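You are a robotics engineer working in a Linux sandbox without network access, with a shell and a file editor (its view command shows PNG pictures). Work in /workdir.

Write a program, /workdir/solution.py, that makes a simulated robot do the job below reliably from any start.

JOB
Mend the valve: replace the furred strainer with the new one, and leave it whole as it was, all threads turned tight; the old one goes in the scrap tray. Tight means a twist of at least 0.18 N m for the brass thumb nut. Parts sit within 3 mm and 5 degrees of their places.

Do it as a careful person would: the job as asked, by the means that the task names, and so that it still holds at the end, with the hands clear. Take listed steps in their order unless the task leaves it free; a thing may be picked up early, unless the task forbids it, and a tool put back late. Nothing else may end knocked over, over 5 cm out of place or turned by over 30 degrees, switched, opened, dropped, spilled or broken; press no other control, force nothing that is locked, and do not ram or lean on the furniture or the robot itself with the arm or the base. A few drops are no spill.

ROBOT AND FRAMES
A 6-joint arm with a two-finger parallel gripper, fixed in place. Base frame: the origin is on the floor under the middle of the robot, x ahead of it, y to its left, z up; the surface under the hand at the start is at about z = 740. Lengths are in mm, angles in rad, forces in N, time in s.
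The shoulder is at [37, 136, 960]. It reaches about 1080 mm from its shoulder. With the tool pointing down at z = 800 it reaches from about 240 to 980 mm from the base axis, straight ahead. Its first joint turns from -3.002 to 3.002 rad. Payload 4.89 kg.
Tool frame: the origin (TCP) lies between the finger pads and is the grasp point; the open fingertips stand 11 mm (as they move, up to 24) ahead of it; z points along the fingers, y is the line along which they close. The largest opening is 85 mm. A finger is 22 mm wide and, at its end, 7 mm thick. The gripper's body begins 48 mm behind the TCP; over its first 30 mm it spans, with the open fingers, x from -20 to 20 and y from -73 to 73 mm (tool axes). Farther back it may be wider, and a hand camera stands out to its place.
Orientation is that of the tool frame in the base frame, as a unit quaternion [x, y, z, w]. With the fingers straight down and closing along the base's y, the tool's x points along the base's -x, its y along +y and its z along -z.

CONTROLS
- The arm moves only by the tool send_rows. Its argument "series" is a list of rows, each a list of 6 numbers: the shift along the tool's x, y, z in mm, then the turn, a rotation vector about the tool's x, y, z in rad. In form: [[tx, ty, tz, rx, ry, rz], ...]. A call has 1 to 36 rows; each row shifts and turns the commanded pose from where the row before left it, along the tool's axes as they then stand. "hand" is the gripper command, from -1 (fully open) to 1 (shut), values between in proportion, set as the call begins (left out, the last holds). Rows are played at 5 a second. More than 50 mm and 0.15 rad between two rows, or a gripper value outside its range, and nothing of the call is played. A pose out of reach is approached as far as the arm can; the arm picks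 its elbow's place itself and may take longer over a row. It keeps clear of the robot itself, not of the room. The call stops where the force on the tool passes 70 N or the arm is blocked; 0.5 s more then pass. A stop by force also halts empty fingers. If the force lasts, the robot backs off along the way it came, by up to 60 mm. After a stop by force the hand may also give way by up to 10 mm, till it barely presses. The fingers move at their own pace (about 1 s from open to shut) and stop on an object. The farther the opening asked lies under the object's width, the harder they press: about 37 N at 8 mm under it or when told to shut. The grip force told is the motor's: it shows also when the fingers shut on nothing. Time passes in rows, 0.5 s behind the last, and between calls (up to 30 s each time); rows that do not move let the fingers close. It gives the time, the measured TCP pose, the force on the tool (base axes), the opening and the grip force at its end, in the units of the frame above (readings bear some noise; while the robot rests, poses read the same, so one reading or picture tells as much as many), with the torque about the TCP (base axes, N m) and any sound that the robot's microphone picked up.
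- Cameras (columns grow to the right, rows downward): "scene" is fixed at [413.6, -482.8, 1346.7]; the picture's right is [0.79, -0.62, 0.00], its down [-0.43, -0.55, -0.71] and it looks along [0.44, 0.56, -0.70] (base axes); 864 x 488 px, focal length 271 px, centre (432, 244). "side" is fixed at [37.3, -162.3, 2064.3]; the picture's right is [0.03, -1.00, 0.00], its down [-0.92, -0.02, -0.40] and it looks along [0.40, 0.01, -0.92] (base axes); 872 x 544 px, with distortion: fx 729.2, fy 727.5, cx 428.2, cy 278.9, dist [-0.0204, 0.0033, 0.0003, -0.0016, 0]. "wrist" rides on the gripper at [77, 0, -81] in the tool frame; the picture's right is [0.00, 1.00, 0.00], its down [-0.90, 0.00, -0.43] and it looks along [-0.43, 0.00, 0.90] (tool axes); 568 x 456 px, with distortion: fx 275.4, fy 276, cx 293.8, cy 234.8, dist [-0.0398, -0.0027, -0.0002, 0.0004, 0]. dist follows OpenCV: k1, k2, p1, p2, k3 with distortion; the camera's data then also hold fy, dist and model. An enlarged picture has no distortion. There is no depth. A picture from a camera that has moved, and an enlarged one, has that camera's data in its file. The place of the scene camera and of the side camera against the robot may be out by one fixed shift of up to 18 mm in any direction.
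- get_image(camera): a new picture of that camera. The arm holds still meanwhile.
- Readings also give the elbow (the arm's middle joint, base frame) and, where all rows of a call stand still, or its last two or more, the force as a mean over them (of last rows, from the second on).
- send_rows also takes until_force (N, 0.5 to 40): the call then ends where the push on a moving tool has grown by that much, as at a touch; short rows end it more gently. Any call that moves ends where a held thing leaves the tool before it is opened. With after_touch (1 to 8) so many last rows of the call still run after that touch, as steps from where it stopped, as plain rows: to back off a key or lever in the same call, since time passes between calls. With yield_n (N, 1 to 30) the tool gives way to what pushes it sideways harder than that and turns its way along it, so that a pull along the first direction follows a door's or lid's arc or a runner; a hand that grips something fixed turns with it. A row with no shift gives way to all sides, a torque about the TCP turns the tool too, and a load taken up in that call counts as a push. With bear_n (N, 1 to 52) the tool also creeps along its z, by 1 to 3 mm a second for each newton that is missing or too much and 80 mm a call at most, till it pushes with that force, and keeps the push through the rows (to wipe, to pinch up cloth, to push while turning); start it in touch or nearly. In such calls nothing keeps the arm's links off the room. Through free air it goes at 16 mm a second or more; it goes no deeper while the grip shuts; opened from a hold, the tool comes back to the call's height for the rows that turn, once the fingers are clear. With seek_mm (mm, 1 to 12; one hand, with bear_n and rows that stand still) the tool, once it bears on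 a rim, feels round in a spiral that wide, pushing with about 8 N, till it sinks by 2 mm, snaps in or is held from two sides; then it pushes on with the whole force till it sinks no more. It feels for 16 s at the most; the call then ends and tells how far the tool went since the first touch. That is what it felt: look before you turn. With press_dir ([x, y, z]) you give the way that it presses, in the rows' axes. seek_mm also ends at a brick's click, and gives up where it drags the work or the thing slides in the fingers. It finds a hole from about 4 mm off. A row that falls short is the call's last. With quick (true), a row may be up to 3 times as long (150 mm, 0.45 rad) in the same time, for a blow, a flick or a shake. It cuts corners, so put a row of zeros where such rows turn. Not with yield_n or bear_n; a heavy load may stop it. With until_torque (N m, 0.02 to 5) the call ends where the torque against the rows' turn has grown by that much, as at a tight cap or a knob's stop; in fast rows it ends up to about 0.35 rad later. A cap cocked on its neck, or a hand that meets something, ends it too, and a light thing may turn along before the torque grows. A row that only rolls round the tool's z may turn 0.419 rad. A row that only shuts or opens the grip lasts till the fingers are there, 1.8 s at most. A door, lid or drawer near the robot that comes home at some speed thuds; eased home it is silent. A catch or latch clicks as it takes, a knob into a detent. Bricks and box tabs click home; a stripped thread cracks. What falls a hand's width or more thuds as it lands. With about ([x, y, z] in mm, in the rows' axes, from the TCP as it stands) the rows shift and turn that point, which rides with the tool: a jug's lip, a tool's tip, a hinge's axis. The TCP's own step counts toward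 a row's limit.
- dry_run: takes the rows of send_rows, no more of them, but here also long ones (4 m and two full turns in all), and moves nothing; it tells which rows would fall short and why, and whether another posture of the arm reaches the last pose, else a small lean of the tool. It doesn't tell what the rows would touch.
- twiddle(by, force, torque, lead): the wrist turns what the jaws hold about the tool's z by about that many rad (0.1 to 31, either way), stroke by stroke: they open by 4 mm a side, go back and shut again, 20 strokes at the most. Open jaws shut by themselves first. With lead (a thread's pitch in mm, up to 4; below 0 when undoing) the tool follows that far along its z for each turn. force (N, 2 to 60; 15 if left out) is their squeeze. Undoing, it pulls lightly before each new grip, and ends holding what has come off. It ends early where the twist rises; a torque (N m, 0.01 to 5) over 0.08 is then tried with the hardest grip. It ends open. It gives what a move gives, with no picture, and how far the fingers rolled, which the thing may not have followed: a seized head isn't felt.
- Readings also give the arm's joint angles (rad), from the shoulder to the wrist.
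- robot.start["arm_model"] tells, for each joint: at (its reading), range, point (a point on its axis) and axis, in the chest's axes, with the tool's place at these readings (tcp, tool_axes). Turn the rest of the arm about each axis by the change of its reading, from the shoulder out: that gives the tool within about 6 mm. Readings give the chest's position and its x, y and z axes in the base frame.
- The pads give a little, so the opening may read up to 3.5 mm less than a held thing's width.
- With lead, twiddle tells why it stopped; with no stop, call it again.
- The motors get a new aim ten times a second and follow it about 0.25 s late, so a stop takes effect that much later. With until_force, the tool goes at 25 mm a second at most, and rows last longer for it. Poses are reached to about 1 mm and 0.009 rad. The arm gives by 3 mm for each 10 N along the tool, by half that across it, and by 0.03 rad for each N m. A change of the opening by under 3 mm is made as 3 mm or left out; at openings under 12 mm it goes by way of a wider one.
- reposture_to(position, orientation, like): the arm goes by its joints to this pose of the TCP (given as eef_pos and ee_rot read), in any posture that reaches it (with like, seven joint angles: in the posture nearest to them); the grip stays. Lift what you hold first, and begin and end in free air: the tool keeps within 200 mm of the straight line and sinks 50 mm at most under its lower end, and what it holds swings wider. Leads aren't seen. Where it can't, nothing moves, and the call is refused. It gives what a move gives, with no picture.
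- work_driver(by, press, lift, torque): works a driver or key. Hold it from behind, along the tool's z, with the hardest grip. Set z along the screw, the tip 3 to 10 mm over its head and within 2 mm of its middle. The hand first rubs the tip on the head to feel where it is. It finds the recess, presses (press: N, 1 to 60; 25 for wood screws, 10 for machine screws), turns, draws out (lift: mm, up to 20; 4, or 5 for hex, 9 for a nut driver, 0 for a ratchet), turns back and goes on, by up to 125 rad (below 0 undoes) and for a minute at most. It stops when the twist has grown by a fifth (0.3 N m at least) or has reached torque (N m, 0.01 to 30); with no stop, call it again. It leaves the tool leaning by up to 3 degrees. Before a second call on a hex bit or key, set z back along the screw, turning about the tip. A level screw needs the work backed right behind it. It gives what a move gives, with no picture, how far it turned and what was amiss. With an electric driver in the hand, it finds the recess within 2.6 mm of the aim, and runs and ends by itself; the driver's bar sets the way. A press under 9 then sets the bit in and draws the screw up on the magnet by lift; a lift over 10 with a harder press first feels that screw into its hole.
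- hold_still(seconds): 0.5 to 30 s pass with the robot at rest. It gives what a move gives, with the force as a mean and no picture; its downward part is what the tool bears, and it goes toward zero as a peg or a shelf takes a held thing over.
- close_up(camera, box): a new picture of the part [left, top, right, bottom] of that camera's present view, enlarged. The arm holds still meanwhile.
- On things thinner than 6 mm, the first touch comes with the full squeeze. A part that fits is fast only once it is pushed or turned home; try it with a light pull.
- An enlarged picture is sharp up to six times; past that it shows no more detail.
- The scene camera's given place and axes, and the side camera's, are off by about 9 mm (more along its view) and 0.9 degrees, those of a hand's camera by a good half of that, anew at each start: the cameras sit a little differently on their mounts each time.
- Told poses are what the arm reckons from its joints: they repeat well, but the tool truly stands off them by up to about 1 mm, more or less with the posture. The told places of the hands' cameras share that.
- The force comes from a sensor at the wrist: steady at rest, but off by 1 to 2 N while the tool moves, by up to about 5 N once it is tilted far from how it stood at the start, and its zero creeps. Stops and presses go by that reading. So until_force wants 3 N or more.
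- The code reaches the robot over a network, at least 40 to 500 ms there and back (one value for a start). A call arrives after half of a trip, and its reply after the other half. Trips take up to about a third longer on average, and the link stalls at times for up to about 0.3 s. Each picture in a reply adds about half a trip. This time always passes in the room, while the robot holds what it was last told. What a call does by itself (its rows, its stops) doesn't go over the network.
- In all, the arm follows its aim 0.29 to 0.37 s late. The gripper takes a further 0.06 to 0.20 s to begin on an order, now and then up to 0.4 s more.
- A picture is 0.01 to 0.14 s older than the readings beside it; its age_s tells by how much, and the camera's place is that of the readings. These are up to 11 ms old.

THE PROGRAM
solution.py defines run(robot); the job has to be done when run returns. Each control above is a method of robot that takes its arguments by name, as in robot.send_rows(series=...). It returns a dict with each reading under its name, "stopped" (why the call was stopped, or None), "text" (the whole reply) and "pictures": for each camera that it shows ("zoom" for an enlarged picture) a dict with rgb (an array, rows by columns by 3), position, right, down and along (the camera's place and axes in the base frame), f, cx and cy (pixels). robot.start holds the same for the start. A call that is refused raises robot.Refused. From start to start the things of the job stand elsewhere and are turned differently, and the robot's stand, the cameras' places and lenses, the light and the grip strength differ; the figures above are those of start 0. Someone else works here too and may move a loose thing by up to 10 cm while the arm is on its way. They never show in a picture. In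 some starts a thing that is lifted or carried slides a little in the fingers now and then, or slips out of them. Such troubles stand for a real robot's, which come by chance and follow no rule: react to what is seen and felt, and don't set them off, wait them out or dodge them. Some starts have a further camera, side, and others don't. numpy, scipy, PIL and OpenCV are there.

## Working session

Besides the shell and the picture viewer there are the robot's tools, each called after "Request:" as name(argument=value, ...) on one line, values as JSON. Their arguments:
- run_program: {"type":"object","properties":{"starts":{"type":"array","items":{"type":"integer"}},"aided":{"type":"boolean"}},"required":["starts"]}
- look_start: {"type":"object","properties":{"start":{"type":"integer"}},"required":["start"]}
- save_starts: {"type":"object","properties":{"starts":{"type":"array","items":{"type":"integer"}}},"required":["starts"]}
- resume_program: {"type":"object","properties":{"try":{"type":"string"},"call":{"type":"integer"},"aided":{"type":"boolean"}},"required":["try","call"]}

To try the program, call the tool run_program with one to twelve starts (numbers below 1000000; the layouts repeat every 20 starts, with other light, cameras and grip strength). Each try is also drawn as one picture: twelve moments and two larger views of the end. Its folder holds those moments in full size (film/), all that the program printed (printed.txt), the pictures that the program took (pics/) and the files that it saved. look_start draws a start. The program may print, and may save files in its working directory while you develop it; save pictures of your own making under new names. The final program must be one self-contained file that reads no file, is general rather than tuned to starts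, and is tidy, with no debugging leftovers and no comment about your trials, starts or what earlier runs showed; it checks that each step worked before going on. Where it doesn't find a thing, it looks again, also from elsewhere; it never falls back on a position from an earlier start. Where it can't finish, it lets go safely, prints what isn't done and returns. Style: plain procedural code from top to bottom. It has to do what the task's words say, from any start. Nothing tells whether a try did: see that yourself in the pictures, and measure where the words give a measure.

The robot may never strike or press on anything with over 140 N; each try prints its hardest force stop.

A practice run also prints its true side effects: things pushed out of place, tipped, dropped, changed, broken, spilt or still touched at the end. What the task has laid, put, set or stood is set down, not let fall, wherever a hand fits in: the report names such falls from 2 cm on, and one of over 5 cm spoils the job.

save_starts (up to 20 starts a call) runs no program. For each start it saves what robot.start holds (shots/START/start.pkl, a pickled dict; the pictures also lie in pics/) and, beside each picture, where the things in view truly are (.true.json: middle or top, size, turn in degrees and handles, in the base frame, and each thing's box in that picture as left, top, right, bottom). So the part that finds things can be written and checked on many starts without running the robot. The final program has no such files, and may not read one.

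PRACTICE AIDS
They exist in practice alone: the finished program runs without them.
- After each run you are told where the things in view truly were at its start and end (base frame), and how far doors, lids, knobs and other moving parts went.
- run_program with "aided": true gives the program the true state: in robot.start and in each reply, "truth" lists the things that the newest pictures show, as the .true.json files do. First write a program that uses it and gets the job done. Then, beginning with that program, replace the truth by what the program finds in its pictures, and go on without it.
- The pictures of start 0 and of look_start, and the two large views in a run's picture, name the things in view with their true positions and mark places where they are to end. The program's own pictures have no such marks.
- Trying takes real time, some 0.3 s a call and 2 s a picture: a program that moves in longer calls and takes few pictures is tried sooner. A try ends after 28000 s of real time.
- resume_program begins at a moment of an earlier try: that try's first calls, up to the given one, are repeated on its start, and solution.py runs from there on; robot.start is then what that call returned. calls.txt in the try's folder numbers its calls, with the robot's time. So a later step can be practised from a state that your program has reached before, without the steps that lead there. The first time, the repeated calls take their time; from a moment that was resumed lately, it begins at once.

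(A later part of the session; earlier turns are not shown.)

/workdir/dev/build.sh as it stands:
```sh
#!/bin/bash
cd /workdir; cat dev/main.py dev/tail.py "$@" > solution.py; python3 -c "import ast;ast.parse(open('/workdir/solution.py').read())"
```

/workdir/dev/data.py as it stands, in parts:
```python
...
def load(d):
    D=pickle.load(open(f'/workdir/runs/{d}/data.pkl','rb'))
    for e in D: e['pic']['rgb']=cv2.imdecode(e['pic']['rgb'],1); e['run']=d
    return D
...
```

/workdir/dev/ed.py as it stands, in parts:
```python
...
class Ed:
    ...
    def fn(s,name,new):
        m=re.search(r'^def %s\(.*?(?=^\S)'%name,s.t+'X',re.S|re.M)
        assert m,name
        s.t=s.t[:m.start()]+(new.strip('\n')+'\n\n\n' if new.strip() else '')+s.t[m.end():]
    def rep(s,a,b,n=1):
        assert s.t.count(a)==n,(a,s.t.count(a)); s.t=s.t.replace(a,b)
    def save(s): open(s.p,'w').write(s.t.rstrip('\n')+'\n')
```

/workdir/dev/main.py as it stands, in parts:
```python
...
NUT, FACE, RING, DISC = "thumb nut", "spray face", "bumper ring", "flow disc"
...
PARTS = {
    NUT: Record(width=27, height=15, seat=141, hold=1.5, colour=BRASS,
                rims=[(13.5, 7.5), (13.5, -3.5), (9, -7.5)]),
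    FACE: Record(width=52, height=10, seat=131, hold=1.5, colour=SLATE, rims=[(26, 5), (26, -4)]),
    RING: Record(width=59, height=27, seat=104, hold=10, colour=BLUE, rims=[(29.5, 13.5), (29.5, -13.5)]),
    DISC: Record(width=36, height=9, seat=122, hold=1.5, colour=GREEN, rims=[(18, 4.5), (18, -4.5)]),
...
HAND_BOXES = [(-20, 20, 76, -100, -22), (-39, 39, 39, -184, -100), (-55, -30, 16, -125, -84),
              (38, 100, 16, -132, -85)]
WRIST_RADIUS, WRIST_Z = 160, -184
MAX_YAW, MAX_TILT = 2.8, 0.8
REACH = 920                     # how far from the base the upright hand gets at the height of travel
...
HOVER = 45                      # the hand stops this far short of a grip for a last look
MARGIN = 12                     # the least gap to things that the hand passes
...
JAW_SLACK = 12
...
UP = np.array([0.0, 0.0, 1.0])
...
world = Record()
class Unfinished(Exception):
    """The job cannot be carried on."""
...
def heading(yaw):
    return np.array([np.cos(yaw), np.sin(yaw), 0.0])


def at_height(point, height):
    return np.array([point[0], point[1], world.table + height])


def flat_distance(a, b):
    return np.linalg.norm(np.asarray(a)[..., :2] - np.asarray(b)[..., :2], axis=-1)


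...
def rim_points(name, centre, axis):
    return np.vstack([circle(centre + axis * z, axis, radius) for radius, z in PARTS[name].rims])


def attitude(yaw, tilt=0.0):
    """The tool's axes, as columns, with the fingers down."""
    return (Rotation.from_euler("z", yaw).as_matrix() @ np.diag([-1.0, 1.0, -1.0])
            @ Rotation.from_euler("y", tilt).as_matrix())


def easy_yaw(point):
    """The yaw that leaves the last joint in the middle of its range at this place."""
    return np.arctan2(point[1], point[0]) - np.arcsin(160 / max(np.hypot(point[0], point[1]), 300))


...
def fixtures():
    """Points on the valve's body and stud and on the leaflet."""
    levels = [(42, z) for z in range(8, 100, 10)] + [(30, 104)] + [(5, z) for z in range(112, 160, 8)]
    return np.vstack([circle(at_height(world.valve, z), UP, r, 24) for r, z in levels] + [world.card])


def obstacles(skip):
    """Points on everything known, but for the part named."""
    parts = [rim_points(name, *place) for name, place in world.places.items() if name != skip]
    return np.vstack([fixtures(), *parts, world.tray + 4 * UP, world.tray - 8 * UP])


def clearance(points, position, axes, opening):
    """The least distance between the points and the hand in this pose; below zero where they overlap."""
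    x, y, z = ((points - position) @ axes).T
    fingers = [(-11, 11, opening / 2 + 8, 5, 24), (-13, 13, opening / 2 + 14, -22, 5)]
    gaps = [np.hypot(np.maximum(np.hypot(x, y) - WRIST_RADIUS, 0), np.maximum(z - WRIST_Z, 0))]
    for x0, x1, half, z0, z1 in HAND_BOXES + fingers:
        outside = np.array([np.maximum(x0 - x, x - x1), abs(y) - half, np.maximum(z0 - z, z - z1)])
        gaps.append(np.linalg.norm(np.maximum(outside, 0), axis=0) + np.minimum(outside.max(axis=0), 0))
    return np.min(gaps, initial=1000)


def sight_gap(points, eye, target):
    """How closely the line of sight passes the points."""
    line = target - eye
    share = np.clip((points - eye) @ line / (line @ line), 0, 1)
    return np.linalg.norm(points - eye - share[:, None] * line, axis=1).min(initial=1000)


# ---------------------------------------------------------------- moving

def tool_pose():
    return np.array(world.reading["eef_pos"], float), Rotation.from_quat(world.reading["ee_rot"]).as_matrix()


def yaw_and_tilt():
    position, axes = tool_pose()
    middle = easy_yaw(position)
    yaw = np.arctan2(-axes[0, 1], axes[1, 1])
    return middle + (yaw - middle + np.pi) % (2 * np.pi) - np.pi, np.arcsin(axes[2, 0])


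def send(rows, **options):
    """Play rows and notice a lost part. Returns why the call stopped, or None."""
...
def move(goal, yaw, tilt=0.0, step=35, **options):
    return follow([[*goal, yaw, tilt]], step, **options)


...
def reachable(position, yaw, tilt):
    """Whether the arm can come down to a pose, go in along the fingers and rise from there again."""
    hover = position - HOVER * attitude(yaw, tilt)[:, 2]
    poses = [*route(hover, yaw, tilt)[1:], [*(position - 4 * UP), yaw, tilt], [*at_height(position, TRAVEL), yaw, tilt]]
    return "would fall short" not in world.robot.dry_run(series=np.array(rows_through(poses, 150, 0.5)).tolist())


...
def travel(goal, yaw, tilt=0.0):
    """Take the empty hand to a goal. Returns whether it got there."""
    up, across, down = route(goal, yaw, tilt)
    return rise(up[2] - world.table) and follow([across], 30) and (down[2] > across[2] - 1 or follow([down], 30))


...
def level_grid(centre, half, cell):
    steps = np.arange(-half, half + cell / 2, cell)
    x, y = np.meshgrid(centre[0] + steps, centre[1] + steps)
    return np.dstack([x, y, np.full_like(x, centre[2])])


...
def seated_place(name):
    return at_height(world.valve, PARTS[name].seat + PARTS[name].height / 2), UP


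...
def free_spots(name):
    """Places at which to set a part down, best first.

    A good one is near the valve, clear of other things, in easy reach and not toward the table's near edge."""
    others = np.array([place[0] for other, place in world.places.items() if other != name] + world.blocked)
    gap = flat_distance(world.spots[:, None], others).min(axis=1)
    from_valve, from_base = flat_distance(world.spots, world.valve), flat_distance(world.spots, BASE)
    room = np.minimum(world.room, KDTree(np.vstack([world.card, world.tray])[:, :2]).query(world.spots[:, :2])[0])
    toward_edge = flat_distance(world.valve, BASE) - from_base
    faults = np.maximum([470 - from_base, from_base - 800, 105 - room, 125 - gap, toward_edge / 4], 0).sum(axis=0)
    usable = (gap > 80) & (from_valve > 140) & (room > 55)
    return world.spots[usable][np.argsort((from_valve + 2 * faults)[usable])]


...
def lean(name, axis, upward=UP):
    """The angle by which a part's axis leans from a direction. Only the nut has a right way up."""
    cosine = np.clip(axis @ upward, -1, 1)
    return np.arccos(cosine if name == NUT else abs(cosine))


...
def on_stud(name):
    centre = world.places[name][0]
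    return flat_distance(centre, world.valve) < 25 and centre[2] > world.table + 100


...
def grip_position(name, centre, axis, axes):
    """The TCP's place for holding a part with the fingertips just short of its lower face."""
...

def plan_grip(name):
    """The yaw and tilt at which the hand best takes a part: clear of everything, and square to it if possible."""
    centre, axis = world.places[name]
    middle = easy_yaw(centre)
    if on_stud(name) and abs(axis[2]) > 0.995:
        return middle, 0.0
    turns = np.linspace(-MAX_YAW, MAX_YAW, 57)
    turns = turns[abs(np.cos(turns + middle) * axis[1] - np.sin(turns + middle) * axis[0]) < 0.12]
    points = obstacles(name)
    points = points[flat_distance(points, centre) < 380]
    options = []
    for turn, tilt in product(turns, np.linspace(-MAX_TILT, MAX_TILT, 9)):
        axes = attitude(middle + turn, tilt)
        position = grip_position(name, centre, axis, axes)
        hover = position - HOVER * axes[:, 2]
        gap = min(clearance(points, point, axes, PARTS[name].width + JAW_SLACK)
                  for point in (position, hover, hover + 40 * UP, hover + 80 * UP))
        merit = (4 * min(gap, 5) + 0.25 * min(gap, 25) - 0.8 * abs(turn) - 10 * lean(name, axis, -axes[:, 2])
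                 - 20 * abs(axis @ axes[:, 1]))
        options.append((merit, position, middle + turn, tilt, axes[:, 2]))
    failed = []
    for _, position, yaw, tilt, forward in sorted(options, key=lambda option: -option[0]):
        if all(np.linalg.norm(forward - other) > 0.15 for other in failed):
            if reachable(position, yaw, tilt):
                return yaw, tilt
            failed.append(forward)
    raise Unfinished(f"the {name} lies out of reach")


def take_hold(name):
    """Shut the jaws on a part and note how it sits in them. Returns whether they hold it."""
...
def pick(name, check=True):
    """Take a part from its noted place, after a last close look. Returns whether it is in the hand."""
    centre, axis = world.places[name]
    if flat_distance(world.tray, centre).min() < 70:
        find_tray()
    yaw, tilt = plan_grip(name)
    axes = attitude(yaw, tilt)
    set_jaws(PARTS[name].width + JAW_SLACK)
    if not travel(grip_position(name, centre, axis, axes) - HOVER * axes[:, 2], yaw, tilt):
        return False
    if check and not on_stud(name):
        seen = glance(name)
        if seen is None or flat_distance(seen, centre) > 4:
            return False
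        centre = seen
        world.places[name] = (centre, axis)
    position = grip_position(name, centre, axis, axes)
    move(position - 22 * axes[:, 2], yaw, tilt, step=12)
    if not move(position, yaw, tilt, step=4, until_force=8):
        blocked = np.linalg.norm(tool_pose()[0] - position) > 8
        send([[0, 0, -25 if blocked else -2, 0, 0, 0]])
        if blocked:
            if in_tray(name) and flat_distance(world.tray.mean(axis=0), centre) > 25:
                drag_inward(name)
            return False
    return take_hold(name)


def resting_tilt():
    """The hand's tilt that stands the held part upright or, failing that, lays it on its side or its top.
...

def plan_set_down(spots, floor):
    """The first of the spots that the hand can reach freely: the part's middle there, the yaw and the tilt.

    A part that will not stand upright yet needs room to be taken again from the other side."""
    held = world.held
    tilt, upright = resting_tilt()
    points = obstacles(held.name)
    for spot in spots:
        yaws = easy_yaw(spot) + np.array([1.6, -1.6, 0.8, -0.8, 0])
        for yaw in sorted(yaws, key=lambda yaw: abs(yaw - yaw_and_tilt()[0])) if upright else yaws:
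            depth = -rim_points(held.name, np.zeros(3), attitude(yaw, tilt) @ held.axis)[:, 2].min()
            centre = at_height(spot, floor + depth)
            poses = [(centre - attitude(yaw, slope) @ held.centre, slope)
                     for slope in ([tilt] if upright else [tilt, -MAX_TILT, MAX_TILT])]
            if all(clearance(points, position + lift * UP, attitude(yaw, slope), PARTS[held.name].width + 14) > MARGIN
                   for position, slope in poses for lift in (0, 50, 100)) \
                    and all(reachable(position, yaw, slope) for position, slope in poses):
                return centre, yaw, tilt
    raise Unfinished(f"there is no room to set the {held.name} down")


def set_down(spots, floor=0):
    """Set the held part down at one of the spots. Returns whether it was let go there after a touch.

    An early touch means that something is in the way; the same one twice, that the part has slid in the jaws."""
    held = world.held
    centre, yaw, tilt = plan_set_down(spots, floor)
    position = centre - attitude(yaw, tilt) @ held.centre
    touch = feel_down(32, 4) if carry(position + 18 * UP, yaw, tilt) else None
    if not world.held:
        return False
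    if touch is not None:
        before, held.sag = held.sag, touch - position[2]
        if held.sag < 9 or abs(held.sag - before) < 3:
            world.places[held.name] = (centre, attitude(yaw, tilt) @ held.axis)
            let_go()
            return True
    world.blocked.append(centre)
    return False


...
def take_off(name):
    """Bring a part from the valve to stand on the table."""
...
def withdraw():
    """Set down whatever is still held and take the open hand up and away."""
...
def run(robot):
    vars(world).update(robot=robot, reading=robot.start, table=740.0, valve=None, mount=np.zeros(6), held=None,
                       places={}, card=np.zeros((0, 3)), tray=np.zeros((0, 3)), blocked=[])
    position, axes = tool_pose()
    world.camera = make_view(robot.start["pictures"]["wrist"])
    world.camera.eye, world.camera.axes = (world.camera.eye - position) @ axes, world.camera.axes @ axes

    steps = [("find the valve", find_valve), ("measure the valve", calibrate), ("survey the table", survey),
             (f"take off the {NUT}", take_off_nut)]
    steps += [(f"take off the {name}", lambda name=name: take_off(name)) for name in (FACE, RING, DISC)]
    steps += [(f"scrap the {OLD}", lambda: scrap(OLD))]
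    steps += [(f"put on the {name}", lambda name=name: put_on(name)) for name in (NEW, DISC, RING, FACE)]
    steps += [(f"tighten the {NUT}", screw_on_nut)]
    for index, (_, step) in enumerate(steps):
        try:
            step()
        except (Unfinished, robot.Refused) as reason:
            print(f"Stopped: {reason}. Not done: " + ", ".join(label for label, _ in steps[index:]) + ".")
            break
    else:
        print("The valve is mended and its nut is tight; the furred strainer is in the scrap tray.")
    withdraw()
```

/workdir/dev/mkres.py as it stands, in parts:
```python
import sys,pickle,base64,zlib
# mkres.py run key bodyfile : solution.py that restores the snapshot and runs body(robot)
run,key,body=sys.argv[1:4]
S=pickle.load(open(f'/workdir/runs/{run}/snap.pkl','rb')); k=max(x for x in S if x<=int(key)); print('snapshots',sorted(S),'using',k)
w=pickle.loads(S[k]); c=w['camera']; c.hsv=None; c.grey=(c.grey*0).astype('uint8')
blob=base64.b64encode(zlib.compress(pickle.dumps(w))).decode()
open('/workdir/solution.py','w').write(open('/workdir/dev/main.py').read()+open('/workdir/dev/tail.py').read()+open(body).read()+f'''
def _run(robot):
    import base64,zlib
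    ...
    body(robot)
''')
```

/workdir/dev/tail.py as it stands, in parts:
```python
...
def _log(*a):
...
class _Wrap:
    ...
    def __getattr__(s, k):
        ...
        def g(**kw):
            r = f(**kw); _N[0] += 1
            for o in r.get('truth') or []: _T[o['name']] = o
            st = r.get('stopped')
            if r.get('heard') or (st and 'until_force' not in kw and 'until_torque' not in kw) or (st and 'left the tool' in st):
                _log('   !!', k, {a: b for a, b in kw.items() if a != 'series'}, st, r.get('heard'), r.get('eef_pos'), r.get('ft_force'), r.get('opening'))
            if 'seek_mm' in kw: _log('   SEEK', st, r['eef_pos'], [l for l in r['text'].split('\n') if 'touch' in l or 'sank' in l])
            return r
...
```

View /workdir/v/m.jpg

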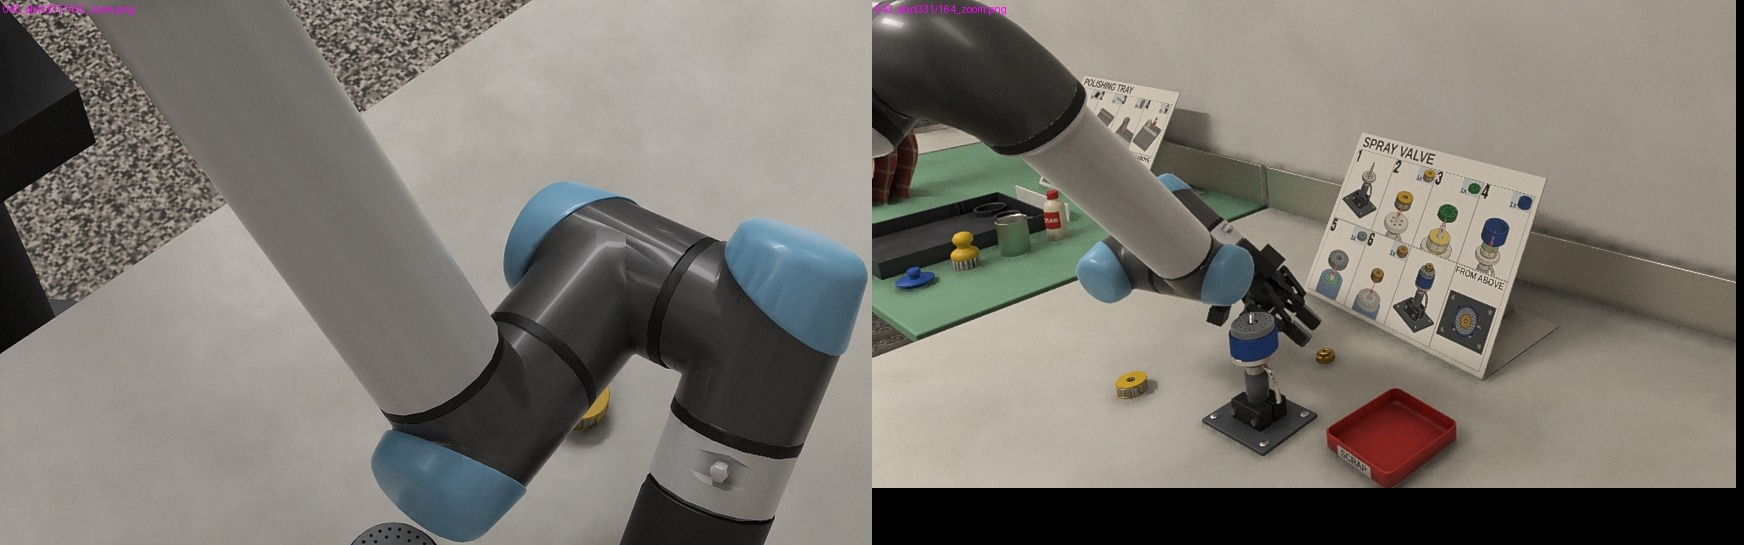

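```bash
cd /workdir && cat > /tmp/e1.py <<'EOF'
import sys; sys.path.insert(0,'dev')
from ed import Ed
e=Ed()
e.rep('''WRIST_RADIUS, WRIST_Z = 160, -184
''','''# The arm's links from the TCP back: hand, the two wrist links, forearm and upper arm.
HAND, WRIST, CRANK, FOREARM, UPPER_ARM = 242, 100, 127, 392, 425
LINK_RADIUS, LINK_CAP = 46, 25  # the links' thickness, and how far their housings reach past the joints
''')
e.fn('clearance', '''def segment_gap(points, start, end):
    """How closely the straight line from one place to another passes the points."""
    line = end - start
    share = np.clip((points - start) @ line / (line @ line), 0, 1)
    return np.linalg.norm(points - start - share[:, None] * line, axis=1).min(initial=1000)


def arm_links(position, axes):
    """The middle lines of the wrist's housings and of the forearm for a pose of the hand, with the elbow up."""
    forward = axes[:, 2]
    last = position - HAND * forward
    x, y, _ = last - world.shoulder
    left = heading(np.arctan2(y, x) + np.arccos(CRANK / np.hypot(x, y)))
    back = np.cross(left, forward) / np.linalg.norm(np.cross(left, forward))
    middle = last + WRIST * back
    first = middle - CRANK * left
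    line = first - world.shoulder
    span = np.linalg.norm(line)
    bend = np.arccos(min((UPPER_ARM ** 2 + span ** 2 - FOREARM ** 2) / (2 * UPPER_ARM * span), 1))
    elbow = world.shoulder + UPPER_ARM / span * (np.cos(bend) * line + np.sin(bend) * np.cross(line, left))
    return [(last + 40 * forward, last - LINK_CAP * forward), (last, middle + LINK_CAP * back),
            (middle, first - LINK_CAP * left), (first, elbow)]


def clearance(points, position, axes, opening):
    """The least distance between the points and the hand or arm in this pose; below zero where they overlap."""
    x, y, z = ((points - position) @ axes).T
    fingers = [(-11, 11, opening / 2 + 8, 5, 24), (-13, 13, opening / 2 + 14, -22, 5)]
    gaps = [segment_gap(points, *link) - LINK_RADIUS - MARGIN for link in arm_links(position, axes)]
    for x0, x1, half, z0, z1 in HAND_BOXES + fingers:
        outside = np.array([np.maximum(x0 - x, x - x1), abs(y) - half, np.maximum(z0 - z, z - z1)])
        inside = np.minimum(outside.max(axis=0), 0)
        gaps.append(np.min(np.linalg.norm(np.maximum(outside, 0), axis=0) + inside, initial=1000))
    return min(gaps)
''')
e.rep('''def sight_gap(points, eye, target):
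    """How closely the line of sight passes the points."""
    line = target - eye
    share = np.clip((points - eye) @ line / (line @ line), 0, 1)
    return np.linalg.norm(points - eye - share[:, None] * line, axis=1).min(initial=1000)


''','')
e.s=e.s.replace('sight_gap','segment_gap') if hasattr(e,'s') else None
e.rep('''    position, axes = tool_pose()
    world.camera = make_view''','''    world.shoulder = np.add(robot.start["chest position"], robot.start["arm_model"]["point"][0])
    position, axes = tool_pose()
    world.camera = make_view''')
e.save()
EOF
cat dev/ed.py; cp dev/main.py dev/main_before_links.py; python3 /tmp/e1.py; sed -i 's/sight_gap/segment_gap/g' dev/main.py; grep -n "segment_gap" dev/main.py; awk 'length>120' dev/main.py
cat > /tmp/t.py <<'EOF'
import sys,pickle,glob; sys.path.insert(0,'/workdir/dev')
import numpy as np, main as m
from scipy.spatial.transform import Rotation as R
np.set_printoptions(precision=1,suppress=True)
for f in sorted(glob.glob('/workdir/shots/*/start.pkl'))[:60]:
    s=pickle.load(open(f,'rb'))
    m.world.shoulder=np.add(s['chest position'],s['arm_model']['point'][0])
    L=m.arm_links(np.array(s['eef_pos']),R.from_quat(s['ee_rot']).as_matrix())
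    print(f[15:-10],m.world.shoulder,np.round(s['chest axes'][0],2),L[3][1]-s['elbow'], L[3][0]-np.add(s['chest position'],s['arm_model']['point'][4]))
m.world.shoulder=np.array([60,0,960.])
L=m.arm_links(np.array([742.8, 124.2, 793.5]),R.from_quat([0.477, 0.787, -0.201, 0.335]).as_matrix()); print(L[3][1],[364.0, 78.0, 1246.9])
m.world.table=740; m.world.valve=np.array([609,60,881.]); m.world.card=np.zeros((0,3)); m.world.tray=np.zeros((0,3)); m.world.places={n:m.seated_place(n) for n in (m.FACE,m.RING)}
for p in ([735.4,128,796.2],[743.3,116.5,786.5]):
    print(m.clearance(m.obstacles(m.NUT),np.array(p),m.attitude(-1.093,-0.8),39))
EOF
python3 /tmp/t.py | awk 'NR%3==0 || NR>55'
```

```text
import re
class Ed:
    def __init__(s,p='/workdir/dev/main.py'): s.p=p; s.t=open(p).read()
    def fn(s,name,new):
        m=re.search(r'^def %s\(.*?(?=^\S)'%name,s.t+'X',re.S|re.M)
        assert m,name
        s.t=s.t[:m.start()]+(new.strip('\n')+'\n\n\n' if new.strip() else '')+s.t[m.end():]
    def rep(s,a,b,n=1):
        assert s.t.count(a)==n,(a,s.t.count(a)); s.t=s.t.replace(a,b)
    def save(s): open(s.p,'w').write(s.t.rstrip('\n')+'\n')
131:def segment_gap(points, start, end):
159:    gaps = [segment_gap(points, *link) - LINK_RADIUS - MARGIN for link in arm_links(position, axes)]
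734:             if flat_distance(blob.point, world.valve) < 520 and segment_gap(world.card, view.eye, blob.point) > 9
735:             and segment_gap(np.array([place[0] for other, place in world.places.items() if other != name]),
783:        gap = segment_gap(points, position + attitude(middle + turn) @ world.camera.eye, point)
10 [ 60.1  -0.1 960. ] [1. 0. 0.] [-4.7 -5.9  0.1] [ 0.  -2.  -0.1]
13 [ 60.   0. 960.] [1. 0. 0.] [ 0.9 -6.6 -0.2] [ 1.5 -1.5 -0.1]
16 [ 60.1   0.1 960. ] [1. 0. 0.] [-3.9 -6.4 -0.1] [-0.1 -2.5 -0.1]
19 [ 59.8   0.  960.1] [1. 0. 0.] [ 4.6 -3.8  0.3] [ 2.2 -0.1 -0.1]
4 [ 60.   -0.1 960. ] [1. 0. 0.] [-6.  -6.9  0.2] [-0.1 -2.9 -0.1]
7 [ 60.    0.1 959.9] [1. 0. 0.] [ 1.  -7.3 -0.4] [ 1.8 -1.5  0.2]
[ 364.4   74.6 1247.1] [364.0, 78.0, 1246.9]
```

```bash
cd /workdir && cat > /tmp/e1.py <<'EOF'
import sys; sys.path.insert(0,'dev')
from ed import Ed
e=Ed()
e.rep('''# The arm's links from the TCP back: hand, the two wrist links, forearm and upper arm.
HAND, WRIST, CRANK, FOREARM, UPPER_ARM = 242, 100, 127, 392, 425
LINK_RADIUS, LINK_CAP = 46, 25  # the links' thickness, and how far their housings reach past the joints
''','''# The arm's links, from the TCP back; the crank is the one that sets the wrist off to the left of the forearm.
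HAND, WRIST, CRANK, FOREARM, UPPER_ARM = 242, 100, 134, 392, 425
LINK_RADIUS, LINK_CAP = 46, 20  # the links' thickness, and how far their housings reach past the joints
''')
e.fn('arm_links', '''def arm_gap(points, position, axes):
    """The least distance between the points and the wrist or forearm, for a pose of the hand with the elbow up."""
    forward = axes[:, 2]
    last = position - HAND * forward
    x, y, _ = last - world.shoulder
    left = heading(np.arctan2(y, x) + np.arccos(CRANK / max(np.hypot(x, y), CRANK)))
    back = np.cross(left, forward) / np.linalg.norm(np.cross(left, forward))
    middle = last + WRIST * back
    first = middle - CRANK * left
    line = first - world.shoulder
    span = np.linalg.norm(line)
    bend = np.arccos(min((UPPER_ARM ** 2 + span ** 2 - FOREARM ** 2) / (2 * UPPER_ARM * span), 1))
    elbow = world.shoulder + UPPER_ARM / span * (np.cos(bend) * line + np.sin(bend) * np.cross(line, left))
    links = [(last + 40 * forward, last - LINK_CAP * forward), (last, middle + LINK_CAP * back),
             (middle, first - LINK_CAP * left), (first, elbow)]
    return min(segment_gap(points, *link) for link in links) - LINK_RADIUS
''')
e.rep('''    gaps = [segment_gap(points, *link) - LINK_RADIUS - MARGIN for link in arm_links(position, axes)]
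''','''    gaps = [arm_gap(points, position, axes)]
''')
e.fn('plan_grip', '''def plan_grip(name):
    """The yaw and tilt at which the hand best takes a part: clear of everything, and square to it if possible.

    Attitudes in which the way to this place was blocked before are shunned."""
    centre, axis = world.places[name]
    middle = easy_yaw(centre)
    if on_stud(name) and abs(axis[2]) > 0.995:
        return middle, 0.0
    turns = np.linspace(-MAX_YAW, MAX_YAW, 57)
    turns = turns[abs(np.cos(turns + middle) * axis[1] - np.sin(turns + middle) * axis[0]) < 0.12]
    points = obstacles(name)
    shunned = [axes for place, axes in world.blocked_grips if flat_distance(place, centre) < 10]
    options = []
    for turn, tilt in product(turns, np.linspace(-MAX_TILT, MAX_TILT, 9)):
        axes = attitude(middle + turn, tilt)
        position = grip_position(name, centre, axis, axes)
        way = [position] + [position - HOVER * axes[:, 2] + lift * UP for lift in (0, 40, 80)]
        if min(arm_gap(points, point, axes) for point in way) > 2 * MARGIN:
            gap = min(clearance(points, point, axes, PARTS[name].width + JAW_SLACK) for point in way)
            merit = (4 * min(gap, 5) + 0.25 * min(gap, 25) - 0.8 * abs(turn) - 10 * lean(name, axis, -axes[:, 2])
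                     - 20 * abs(axis @ axes[:, 1]) - 8 * sum(np.trace(other.T @ axes) > 2.7 for other in shunned))
            options.append((merit, position, middle + turn, tilt, axes[:, 2]))
    failed = []
    for _, position, yaw, tilt, forward in sorted(options, key=lambda option: -option[0]):
        if all(np.linalg.norm(forward - other) > 0.15 for other in failed):
            if reachable(position, yaw, tilt):
                return yaw, tilt
            failed.append(forward)
    raise Unfinished(f"the {name} lies out of reach")
''')
e.rep('''    if not travel(grip_position(name, centre, axis, axes) - HOVER * axes[:, 2], yaw, tilt):
        return False
''','''    if not travel(grip_position(name, centre, axis, axes) - HOVER * axes[:, 2], yaw, tilt):
        world.blocked_grips.append((centre, axes))
        return False
''')
e.rep('''    move(position - 22 * axes[:, 2], yaw, tilt, step=12)
    if not move(position, yaw, tilt, step=4, until_force=8):
        blocked = np.linalg.norm(tool_pose()[0] - position) > 8
        send([[0, 0, -25 if blocked else -2, 0, 0, 0]])
        if blocked:
''','''    if not (move(position - 22 * axes[:, 2], yaw, tilt, step=12) and move(position, yaw, tilt, step=4, until_force=8)):
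        blocked = np.linalg.norm(tool_pose()[0] - position) > 8
        send([[0, 0, -25 if blocked else -2, 0, 0, 0]])
        if blocked:
            world.blocked_grips.append((centre, axes))
''')
e.rep('''tray=np.zeros((0, 3)), blocked=[])''','''tray=np.zeros((0, 3)), blocked_spots=[], blocked_grips=[])''')
e.rep('''if other != name] + world.blocked)''','''if other != name] + world.blocked_spots)''')
e.rep('''world.blocked.append(centre)''','''world.blocked_spots.append(centre)''')
e.save()
EOF
python3 /tmp/e1.py; awk 'length>120' dev/main.py
cat > /tmp/t.py <<'EOF'
import sys,pickle,glob,time; sys.path.insert(0,'/workdir/dev')
import numpy as np, main as m
np.set_printoptions(precision=1,suppress=True)
S=pickle.load(open('/workdir/runs/042_start331/snap.pkl','rb')); vars(m.world).update(pickle.loads(S[38]))
m.world.shoulder=np.array([60,0,960.]); m.world.blocked_grips=[]
m.world.places[m.NUT]=(np.array([754.38,90.16,745.65]),-m.UP)
for p in ([735.4,128,796.2],[743.3,116.5,786.5]):
    print(m.arm_gap(m.obstacles(m.NUT),np.array(p),m.attitude(-1.093,-0.8)))
m.reachable=lambda *a:True
t=time.time(); print(m.plan_grip(m.NUT), time.time()-t, len(m.obstacles(m.NUT)))
EOF
python3 /tmp/t.py
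```

```text
19.602570082917765
5.090766930449796
(np.float64(0.8067665849025818), np.float64(0.8)) 1.765904426574707 2172
```

```bash
cd /workdir && cat > /tmp/e1.py <<'EOF'
import sys; sys.path.insert(0,'dev')
from ed import Ed
e=Ed()
e.rep('''LINK_RADIUS, LINK_CAP = 46, 20  # the links' thickness, and how far their housings reach past the joints
''','''LINK_RADIUS, LINK_CAP = 58, 20  # the room kept round the links, and how far their housings reach past the joints
''')
e.rep('''for point in way) > 2 * MARGIN:''','''for point in way) > MARGIN:''')
e.save()
EOF
python3 /tmp/e1.py; python3 /tmp/t.py
cat > /tmp/t2.py <<'EOF'
# how often does an upright hand near the card lose all options, old vs new model
import sys,pickle,glob,time; sys.path.insert(0,'/workdir/dev')
import numpy as np, main as m
np.set_printoptions(precision=1,suppress=True,linewidth=200)
for run in sorted(glob.glob('/workdir/runs/04[02]_*')):
    S=pickle.load(open(run+'/snap.pkl','rb')); w=pickle.loads(S[min(S)]); vars(m.world).update(w)
    m.world.shoulder=np.array([60,0,960.])
    pts=m.fixtures(); v=m.world.valve
    ongrip=m.arm_gap(pts,m.at_height(v,121),m.attitude(m.easy_yaw(v)))
    g=m.level_grid(m.at_height(v,22),300,30).reshape(-1,3)
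    gaps=np.array([m.arm_gap(pts,p,m.attitude(0)) for p in g])
    dcard=np.array([m.flat_distance(m.world.card,p).min() for p in g])
    bad=(gaps<12)
    b=np.arctan2(v[1],v[0]); 
    c=m.world.card; low=c[c[:,2]<m.world.table+5]; n=np.cross(low[-1]-low[0],m.UP); n/=np.linalg.norm(n); n*=np.sign((v-low[0])@n)
    front=(g-low[0])@n
    print(run[-8:],round(ongrip),'bad',bad.sum(),'of',len(g),'bad in front of card',(bad&(front>10)).sum(), 'max front dist',front[bad].max().round() if bad.any() else None)
EOF
python3 /tmp/t2.py
```

```text
7.602570082917765
-6.909233069550204
(np.float64(0.8067665849025818), np.float64(0.8)) 1.7168464660644531 2172
start294 113 bad 20 of 441 bad in front of card 0 max front dist -50.0
start320 113 bad 18 of 441 bad in front of card 0 max front dist -54.0
start321 113 bad 7 of 441 bad in front of card 0 max front dist -51.0
start322 113 bad 33 of 441 bad in front of card 0 max front dist -51.0
start323 113 bad 99 of 441 bad in front of card 0 max front dist -62.0
start324 113 bad 52 of 441 bad in front of card 0 max front dist -52.0
start325 113 bad 45 of 441 bad in front of card 0 max front dist -50.0
start326 113 bad 31 of 441 bad in front of card 0 max front dist -50.0
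start327 113 bad 27 of 441 bad in front of card 0 max front dist -51.0
start328 113 bad 49 of 441 bad in front of card 0 max front dist -49.0
start329 113 bad 94 of 441 bad in front of card 0 max front dist -49.0
start330 113 bad 21 of 441 bad in front of card 0 max front dist -51.0
start331 113 bad 10 of 441 bad in front of card 0 max front dist -54.0
start332 113 bad 56 of 441 bad in front of card 0 max front dist -51.0
start333 113 bad 81 of 441 bad in front of card 0 max front dist -49.0
start334 113 bad 21 of 441 bad in front of card 0 max front dist -50.0
start335 113 bad 69 of 441 bad in front of card 0 max front dist -51.0
start336 113 bad 27 of 441 bad in front of card 0 max front dist -50.0
start337 113 bad 70 of 441 bad in front of card 0 max front dist -54.0
start338 113 bad 89 of 441 bad in front of card 0 max front dist -49.0
start339 113 bad 118 of 441 bad in front of card 0 max front dist -58.0
start340 113 bad 18 of 441 bad in front of card 0 max front dist -49.0
start341 113 bad 5 of 441 bad in front of card 0 max front dist -50.0
start342 113 bad 33 of 441 bad in front of card 0 max front dist -54.0
```

```bash
cd /workdir && cat > /tmp/e1.py <<'EOF'
import sys; sys.path.insert(0,'dev')
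from ed import Ed
e=Ed()
e.fn('plan_set_down', '''def has_room(points, opening, position, yaw, tilt):
    """Whether the hand gets to a pose freely, both from above and along its fingers."""
    axes = attitude(yaw, tilt)
    way = [position + lift * UP for lift in (0, 50, 100)] + [position - HOVER * axes[:, 2]]
    return all(clearance(points, point, axes, opening) > MARGIN for point in way)


def plan_set_down(spots, floor):
    """The first of the spots that the hand can reach freely: the part's middle there, the yaw and the tilt.

    A part that will not stand upright yet needs room to be taken again from the other side."""
    held = world.held
    tilt, upright = resting_tilt()
    points, opening = obstacles(held.name), PARTS[held.name].width + 14
    for spot in spots:
        yaws = easy_yaw(spot) + np.array([1.6, -1.6, 0.8, -0.8, 0])
        for yaw in sorted(yaws, key=lambda yaw: abs(yaw - yaw_and_tilt()[0])) if upright else yaws:
            depth = -rim_points(held.name, np.zeros(3), attitude(yaw, tilt) @ held.axis)[:, 2].min()
            centre = at_height(spot, floor + depth)
            poses = [(centre - attitude(yaw, slope) @ held.centre, yaw, slope)
                     for slope in ([tilt] if upright else [tilt, -MAX_TILT, MAX_TILT])]
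            if all(has_room(points, opening, *pose) for pose in poses) and all(reachable(*pose) for pose in poses):
                return centre, yaw, tilt
    raise Unfinished(f"there is no room to set the {held.name} down")
''')
e.save()
t=Ed('/workdir/dev/tail.py')
t.rep("""            if 'seek_mm' in kw:""","""            if 'leant' in r['text'] or 'was blocked' in r['text']: _log('   !!LEAN', r['eef_pos'], [l for l in r['text'].split('\\n') if 'leant' in l or 'was blocked' in l])
            if 'seek_mm' in kw:""")
t.rep("""            r = f(**kw); _N[0] += 1
""","""            r = f(**kw); _N[0] += 1
            if not isinstance(r, dict): return r
""") if False else None
t.save()
EOF
python3 /tmp/e1.py; awk 'length>120' dev/main.py; cat dev/stress.py; grep -n "dry_run" dev/main.py
```

```text
_follow = follow; _S = Record(n=0, rng=None)
def follow(poses, step, **o):
    if _S.rng is None: _S.rng = np.random.default_rng(int(abs(world.robot.start['eef_pos'][0]) * 1000 + world.robot.start['pictures']['wrist']['rgb'].sum()) + SEED)
    g = _S.rng
    if world.held and step == 18 and len(poses) > 3 and _S.n < 5 and g.random() < P_DROP:
        _S.n += 1
        name = world.held.name; w = PARTS[name].width / 2
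        kind = g.choice(KINDS)
        a = heading(g.uniform(0, 7))
        others = [p[0] for n, p in world.places.items() if n != name and not on_stud(n)]
        if kind == 'part' and not others: kind = 'tray'
        if kind == 'tray': spot = world.tray.mean(0) + a * g.uniform(0, 60 + w)
        elif kind == 'valve': spot = world.valve + a * (w + g.uniform(36, 55))
        elif kind == 'stud': spot = world.valve + a * g.uniform(0, 14)
        elif kind == 'part': spot = others[g.integers(len(others))] + a * g.uniform(10, 30 + w)
        else:
            foot = world.card[world.card[:, 2] < world.table + 5]; f = foot[flat_distance(foot, world.valve).argmin()]
            spot = f + (world.valve - f) / flat_distance(world.valve, f) * (w + g.uniform(0, 25))
        yaw = easy_yaw(spot) + (1.57 if kind == 'card' else 0); tilt = g.uniform(-0.5, 0.5) * (kind in ('tray', 'part')) * (g.random() < 0.5)
        if spot[0] ** 2 + spot[1] ** 2 < 460 ** 2: tilt = abs(tilt)
        goal = spot - attitude(yaw, tilt) @ world.held.centre
        goal[2] = carrying_height(np.r_[goal, yaw, tilt], obstacles(name))
        n = _S.n; _S.n = 99; ok = _carry(goal, yaw, tilt); _S.n = n
        if not world.held: return False
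        world.held = None; world.places[name] = (at_height(tool_pose()[0], 10), UP)
        send([STILL] * 5, hand=float(max(-1, 1 - 2 * (2 * w + 20) / 85)))
        _log('   !! STRESS', kind, name, np.round(spot[:2]), round(goal[2] - world.table), round(tilt, 2))
        return False
    return _follow(poses, step, **o)
_carry = carry
SEED = 2; P_DROP = 0.35; KINDS = ["tray", "tray", "valve", "valve", "part", "card", "stud"]
241:    return "would fall short" not in world.robot.dry_run(series=np.array(rows_through(poses, 150, 0.5)).tolist())
```

```bash
cd /workdir && sed -i "s/if 'leant' in r\['text'\] or 'was blocked' in r\['text'\]/if 'leant' in r.get('text','') or 'was blocked' in r.get('text','')/" dev/tail.py && cat > dev/b6.py <<'EOF'
def body(robot):
    world.shoulder=np.array([60,0,960.]); world.blocked_grips=[]; world.blocked_spots=[]
    world.held=None; world.places[NUT]=(np.array([754.38,90.16,745.65]),-UP)
    take_off(NUT); withdraw()
EOF
python3 dev/mkres.py 042_start331 125 dev/b6.py
```

```text
snapshots [38] using 38
```

Request:
resume_program(try="042_start331", call=125, aided=true)

```text
start 331: the program ran to its end; ended at 312 s after 40 calls; force stops 0; side effects: none; picture: runs/044_start331/film.png
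truly, at the start (base frame, mm): new strainer middle [555.0, 261.0, 749.0], turned 134.0 degrees; blue bumper ring middle [609.0, 60.0, 858.0], turned -90.0 degrees; spray face middle [609.0, 60.0, 876.0], turned -90.0 degrees; brass thumb nut middle [609.0, 60.0, 889.0], turned -90.0 degrees; scrap tray top [668.0, -115.0, 744.0], turned -97.0 degrees
truly, at the end (base frame, mm): new strainer middle [555.0, 261.0, 749.0], turned 134.0 degrees; blue bumper ring middle [609.0, 60.0, 858.0], turned -90.0 degrees; spray face middle [609.0, 60.0, 876.0], turned -90.0 degrees; brass thumb nut middle [756.0, 147.0, 747.0], turned -12.0 degrees; scrap tray top [668.0, -115.0, 744.0], turned -97.0 degrees; leaflet middle [955.0, 59.0, 873.0], turned -97.0 degrees; scrap tray middle [668.0, -115.0, 752.0], turned -97.0 degrees
```

```bash
cd /workdir && cut -c1-160 runs/044_start331/log.txt | grep -v -E "fit_p"; sed -i 's/^SEED = 2;/SEED = 5;/' dev/stress.py; sh dev/build.sh dev/stress.py
```

```text
[1 t=233] plan_grip thumb nut 0.9 0.8 cpu=1.7
[9 t=250] pick thumb nut True [-7.24  0.   20.67] 26.9 34.4 truth [755.0, 90.0, 747.0] tilt 180 cpu=1.7
[14 t=256] carry True [755.8, 128.5, 780.7] 1.63 cpu=0.0
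[15 t=259] feel_down 764.7 [0.1, -0.7, 0.2] cpu=0.0
[17 t=263] set_down True [755.7 105.7 787.7] cpu=0.0
[23 t=276] measure thumb nut True [756.06 147.92 752.84] truth [759.0, 146.0, 754.0] tilt 90 cpu=0.9
[24 t=276] plan_grip thumb nut 1.6 0.8 cpu=0.2
[32 t=295] pick thumb nut True [ 6.96  0.   26.38] 26.1 31.3 truth [759.0, 146.0, 753.0] tilt 90 cpu=0.2
[35 t=301] carry True [755.9, 134.5, 788.1] 1.62 cpu=0.0
[36 t=304] feel_down 770.5 [-0.5, -0.8, 0.3] cpu=0.0
[38 t=307] set_down True [755.4 112.4 793.5] cpu=0.0
[38 t=307] take_off thumb nut cpu=2.9
```

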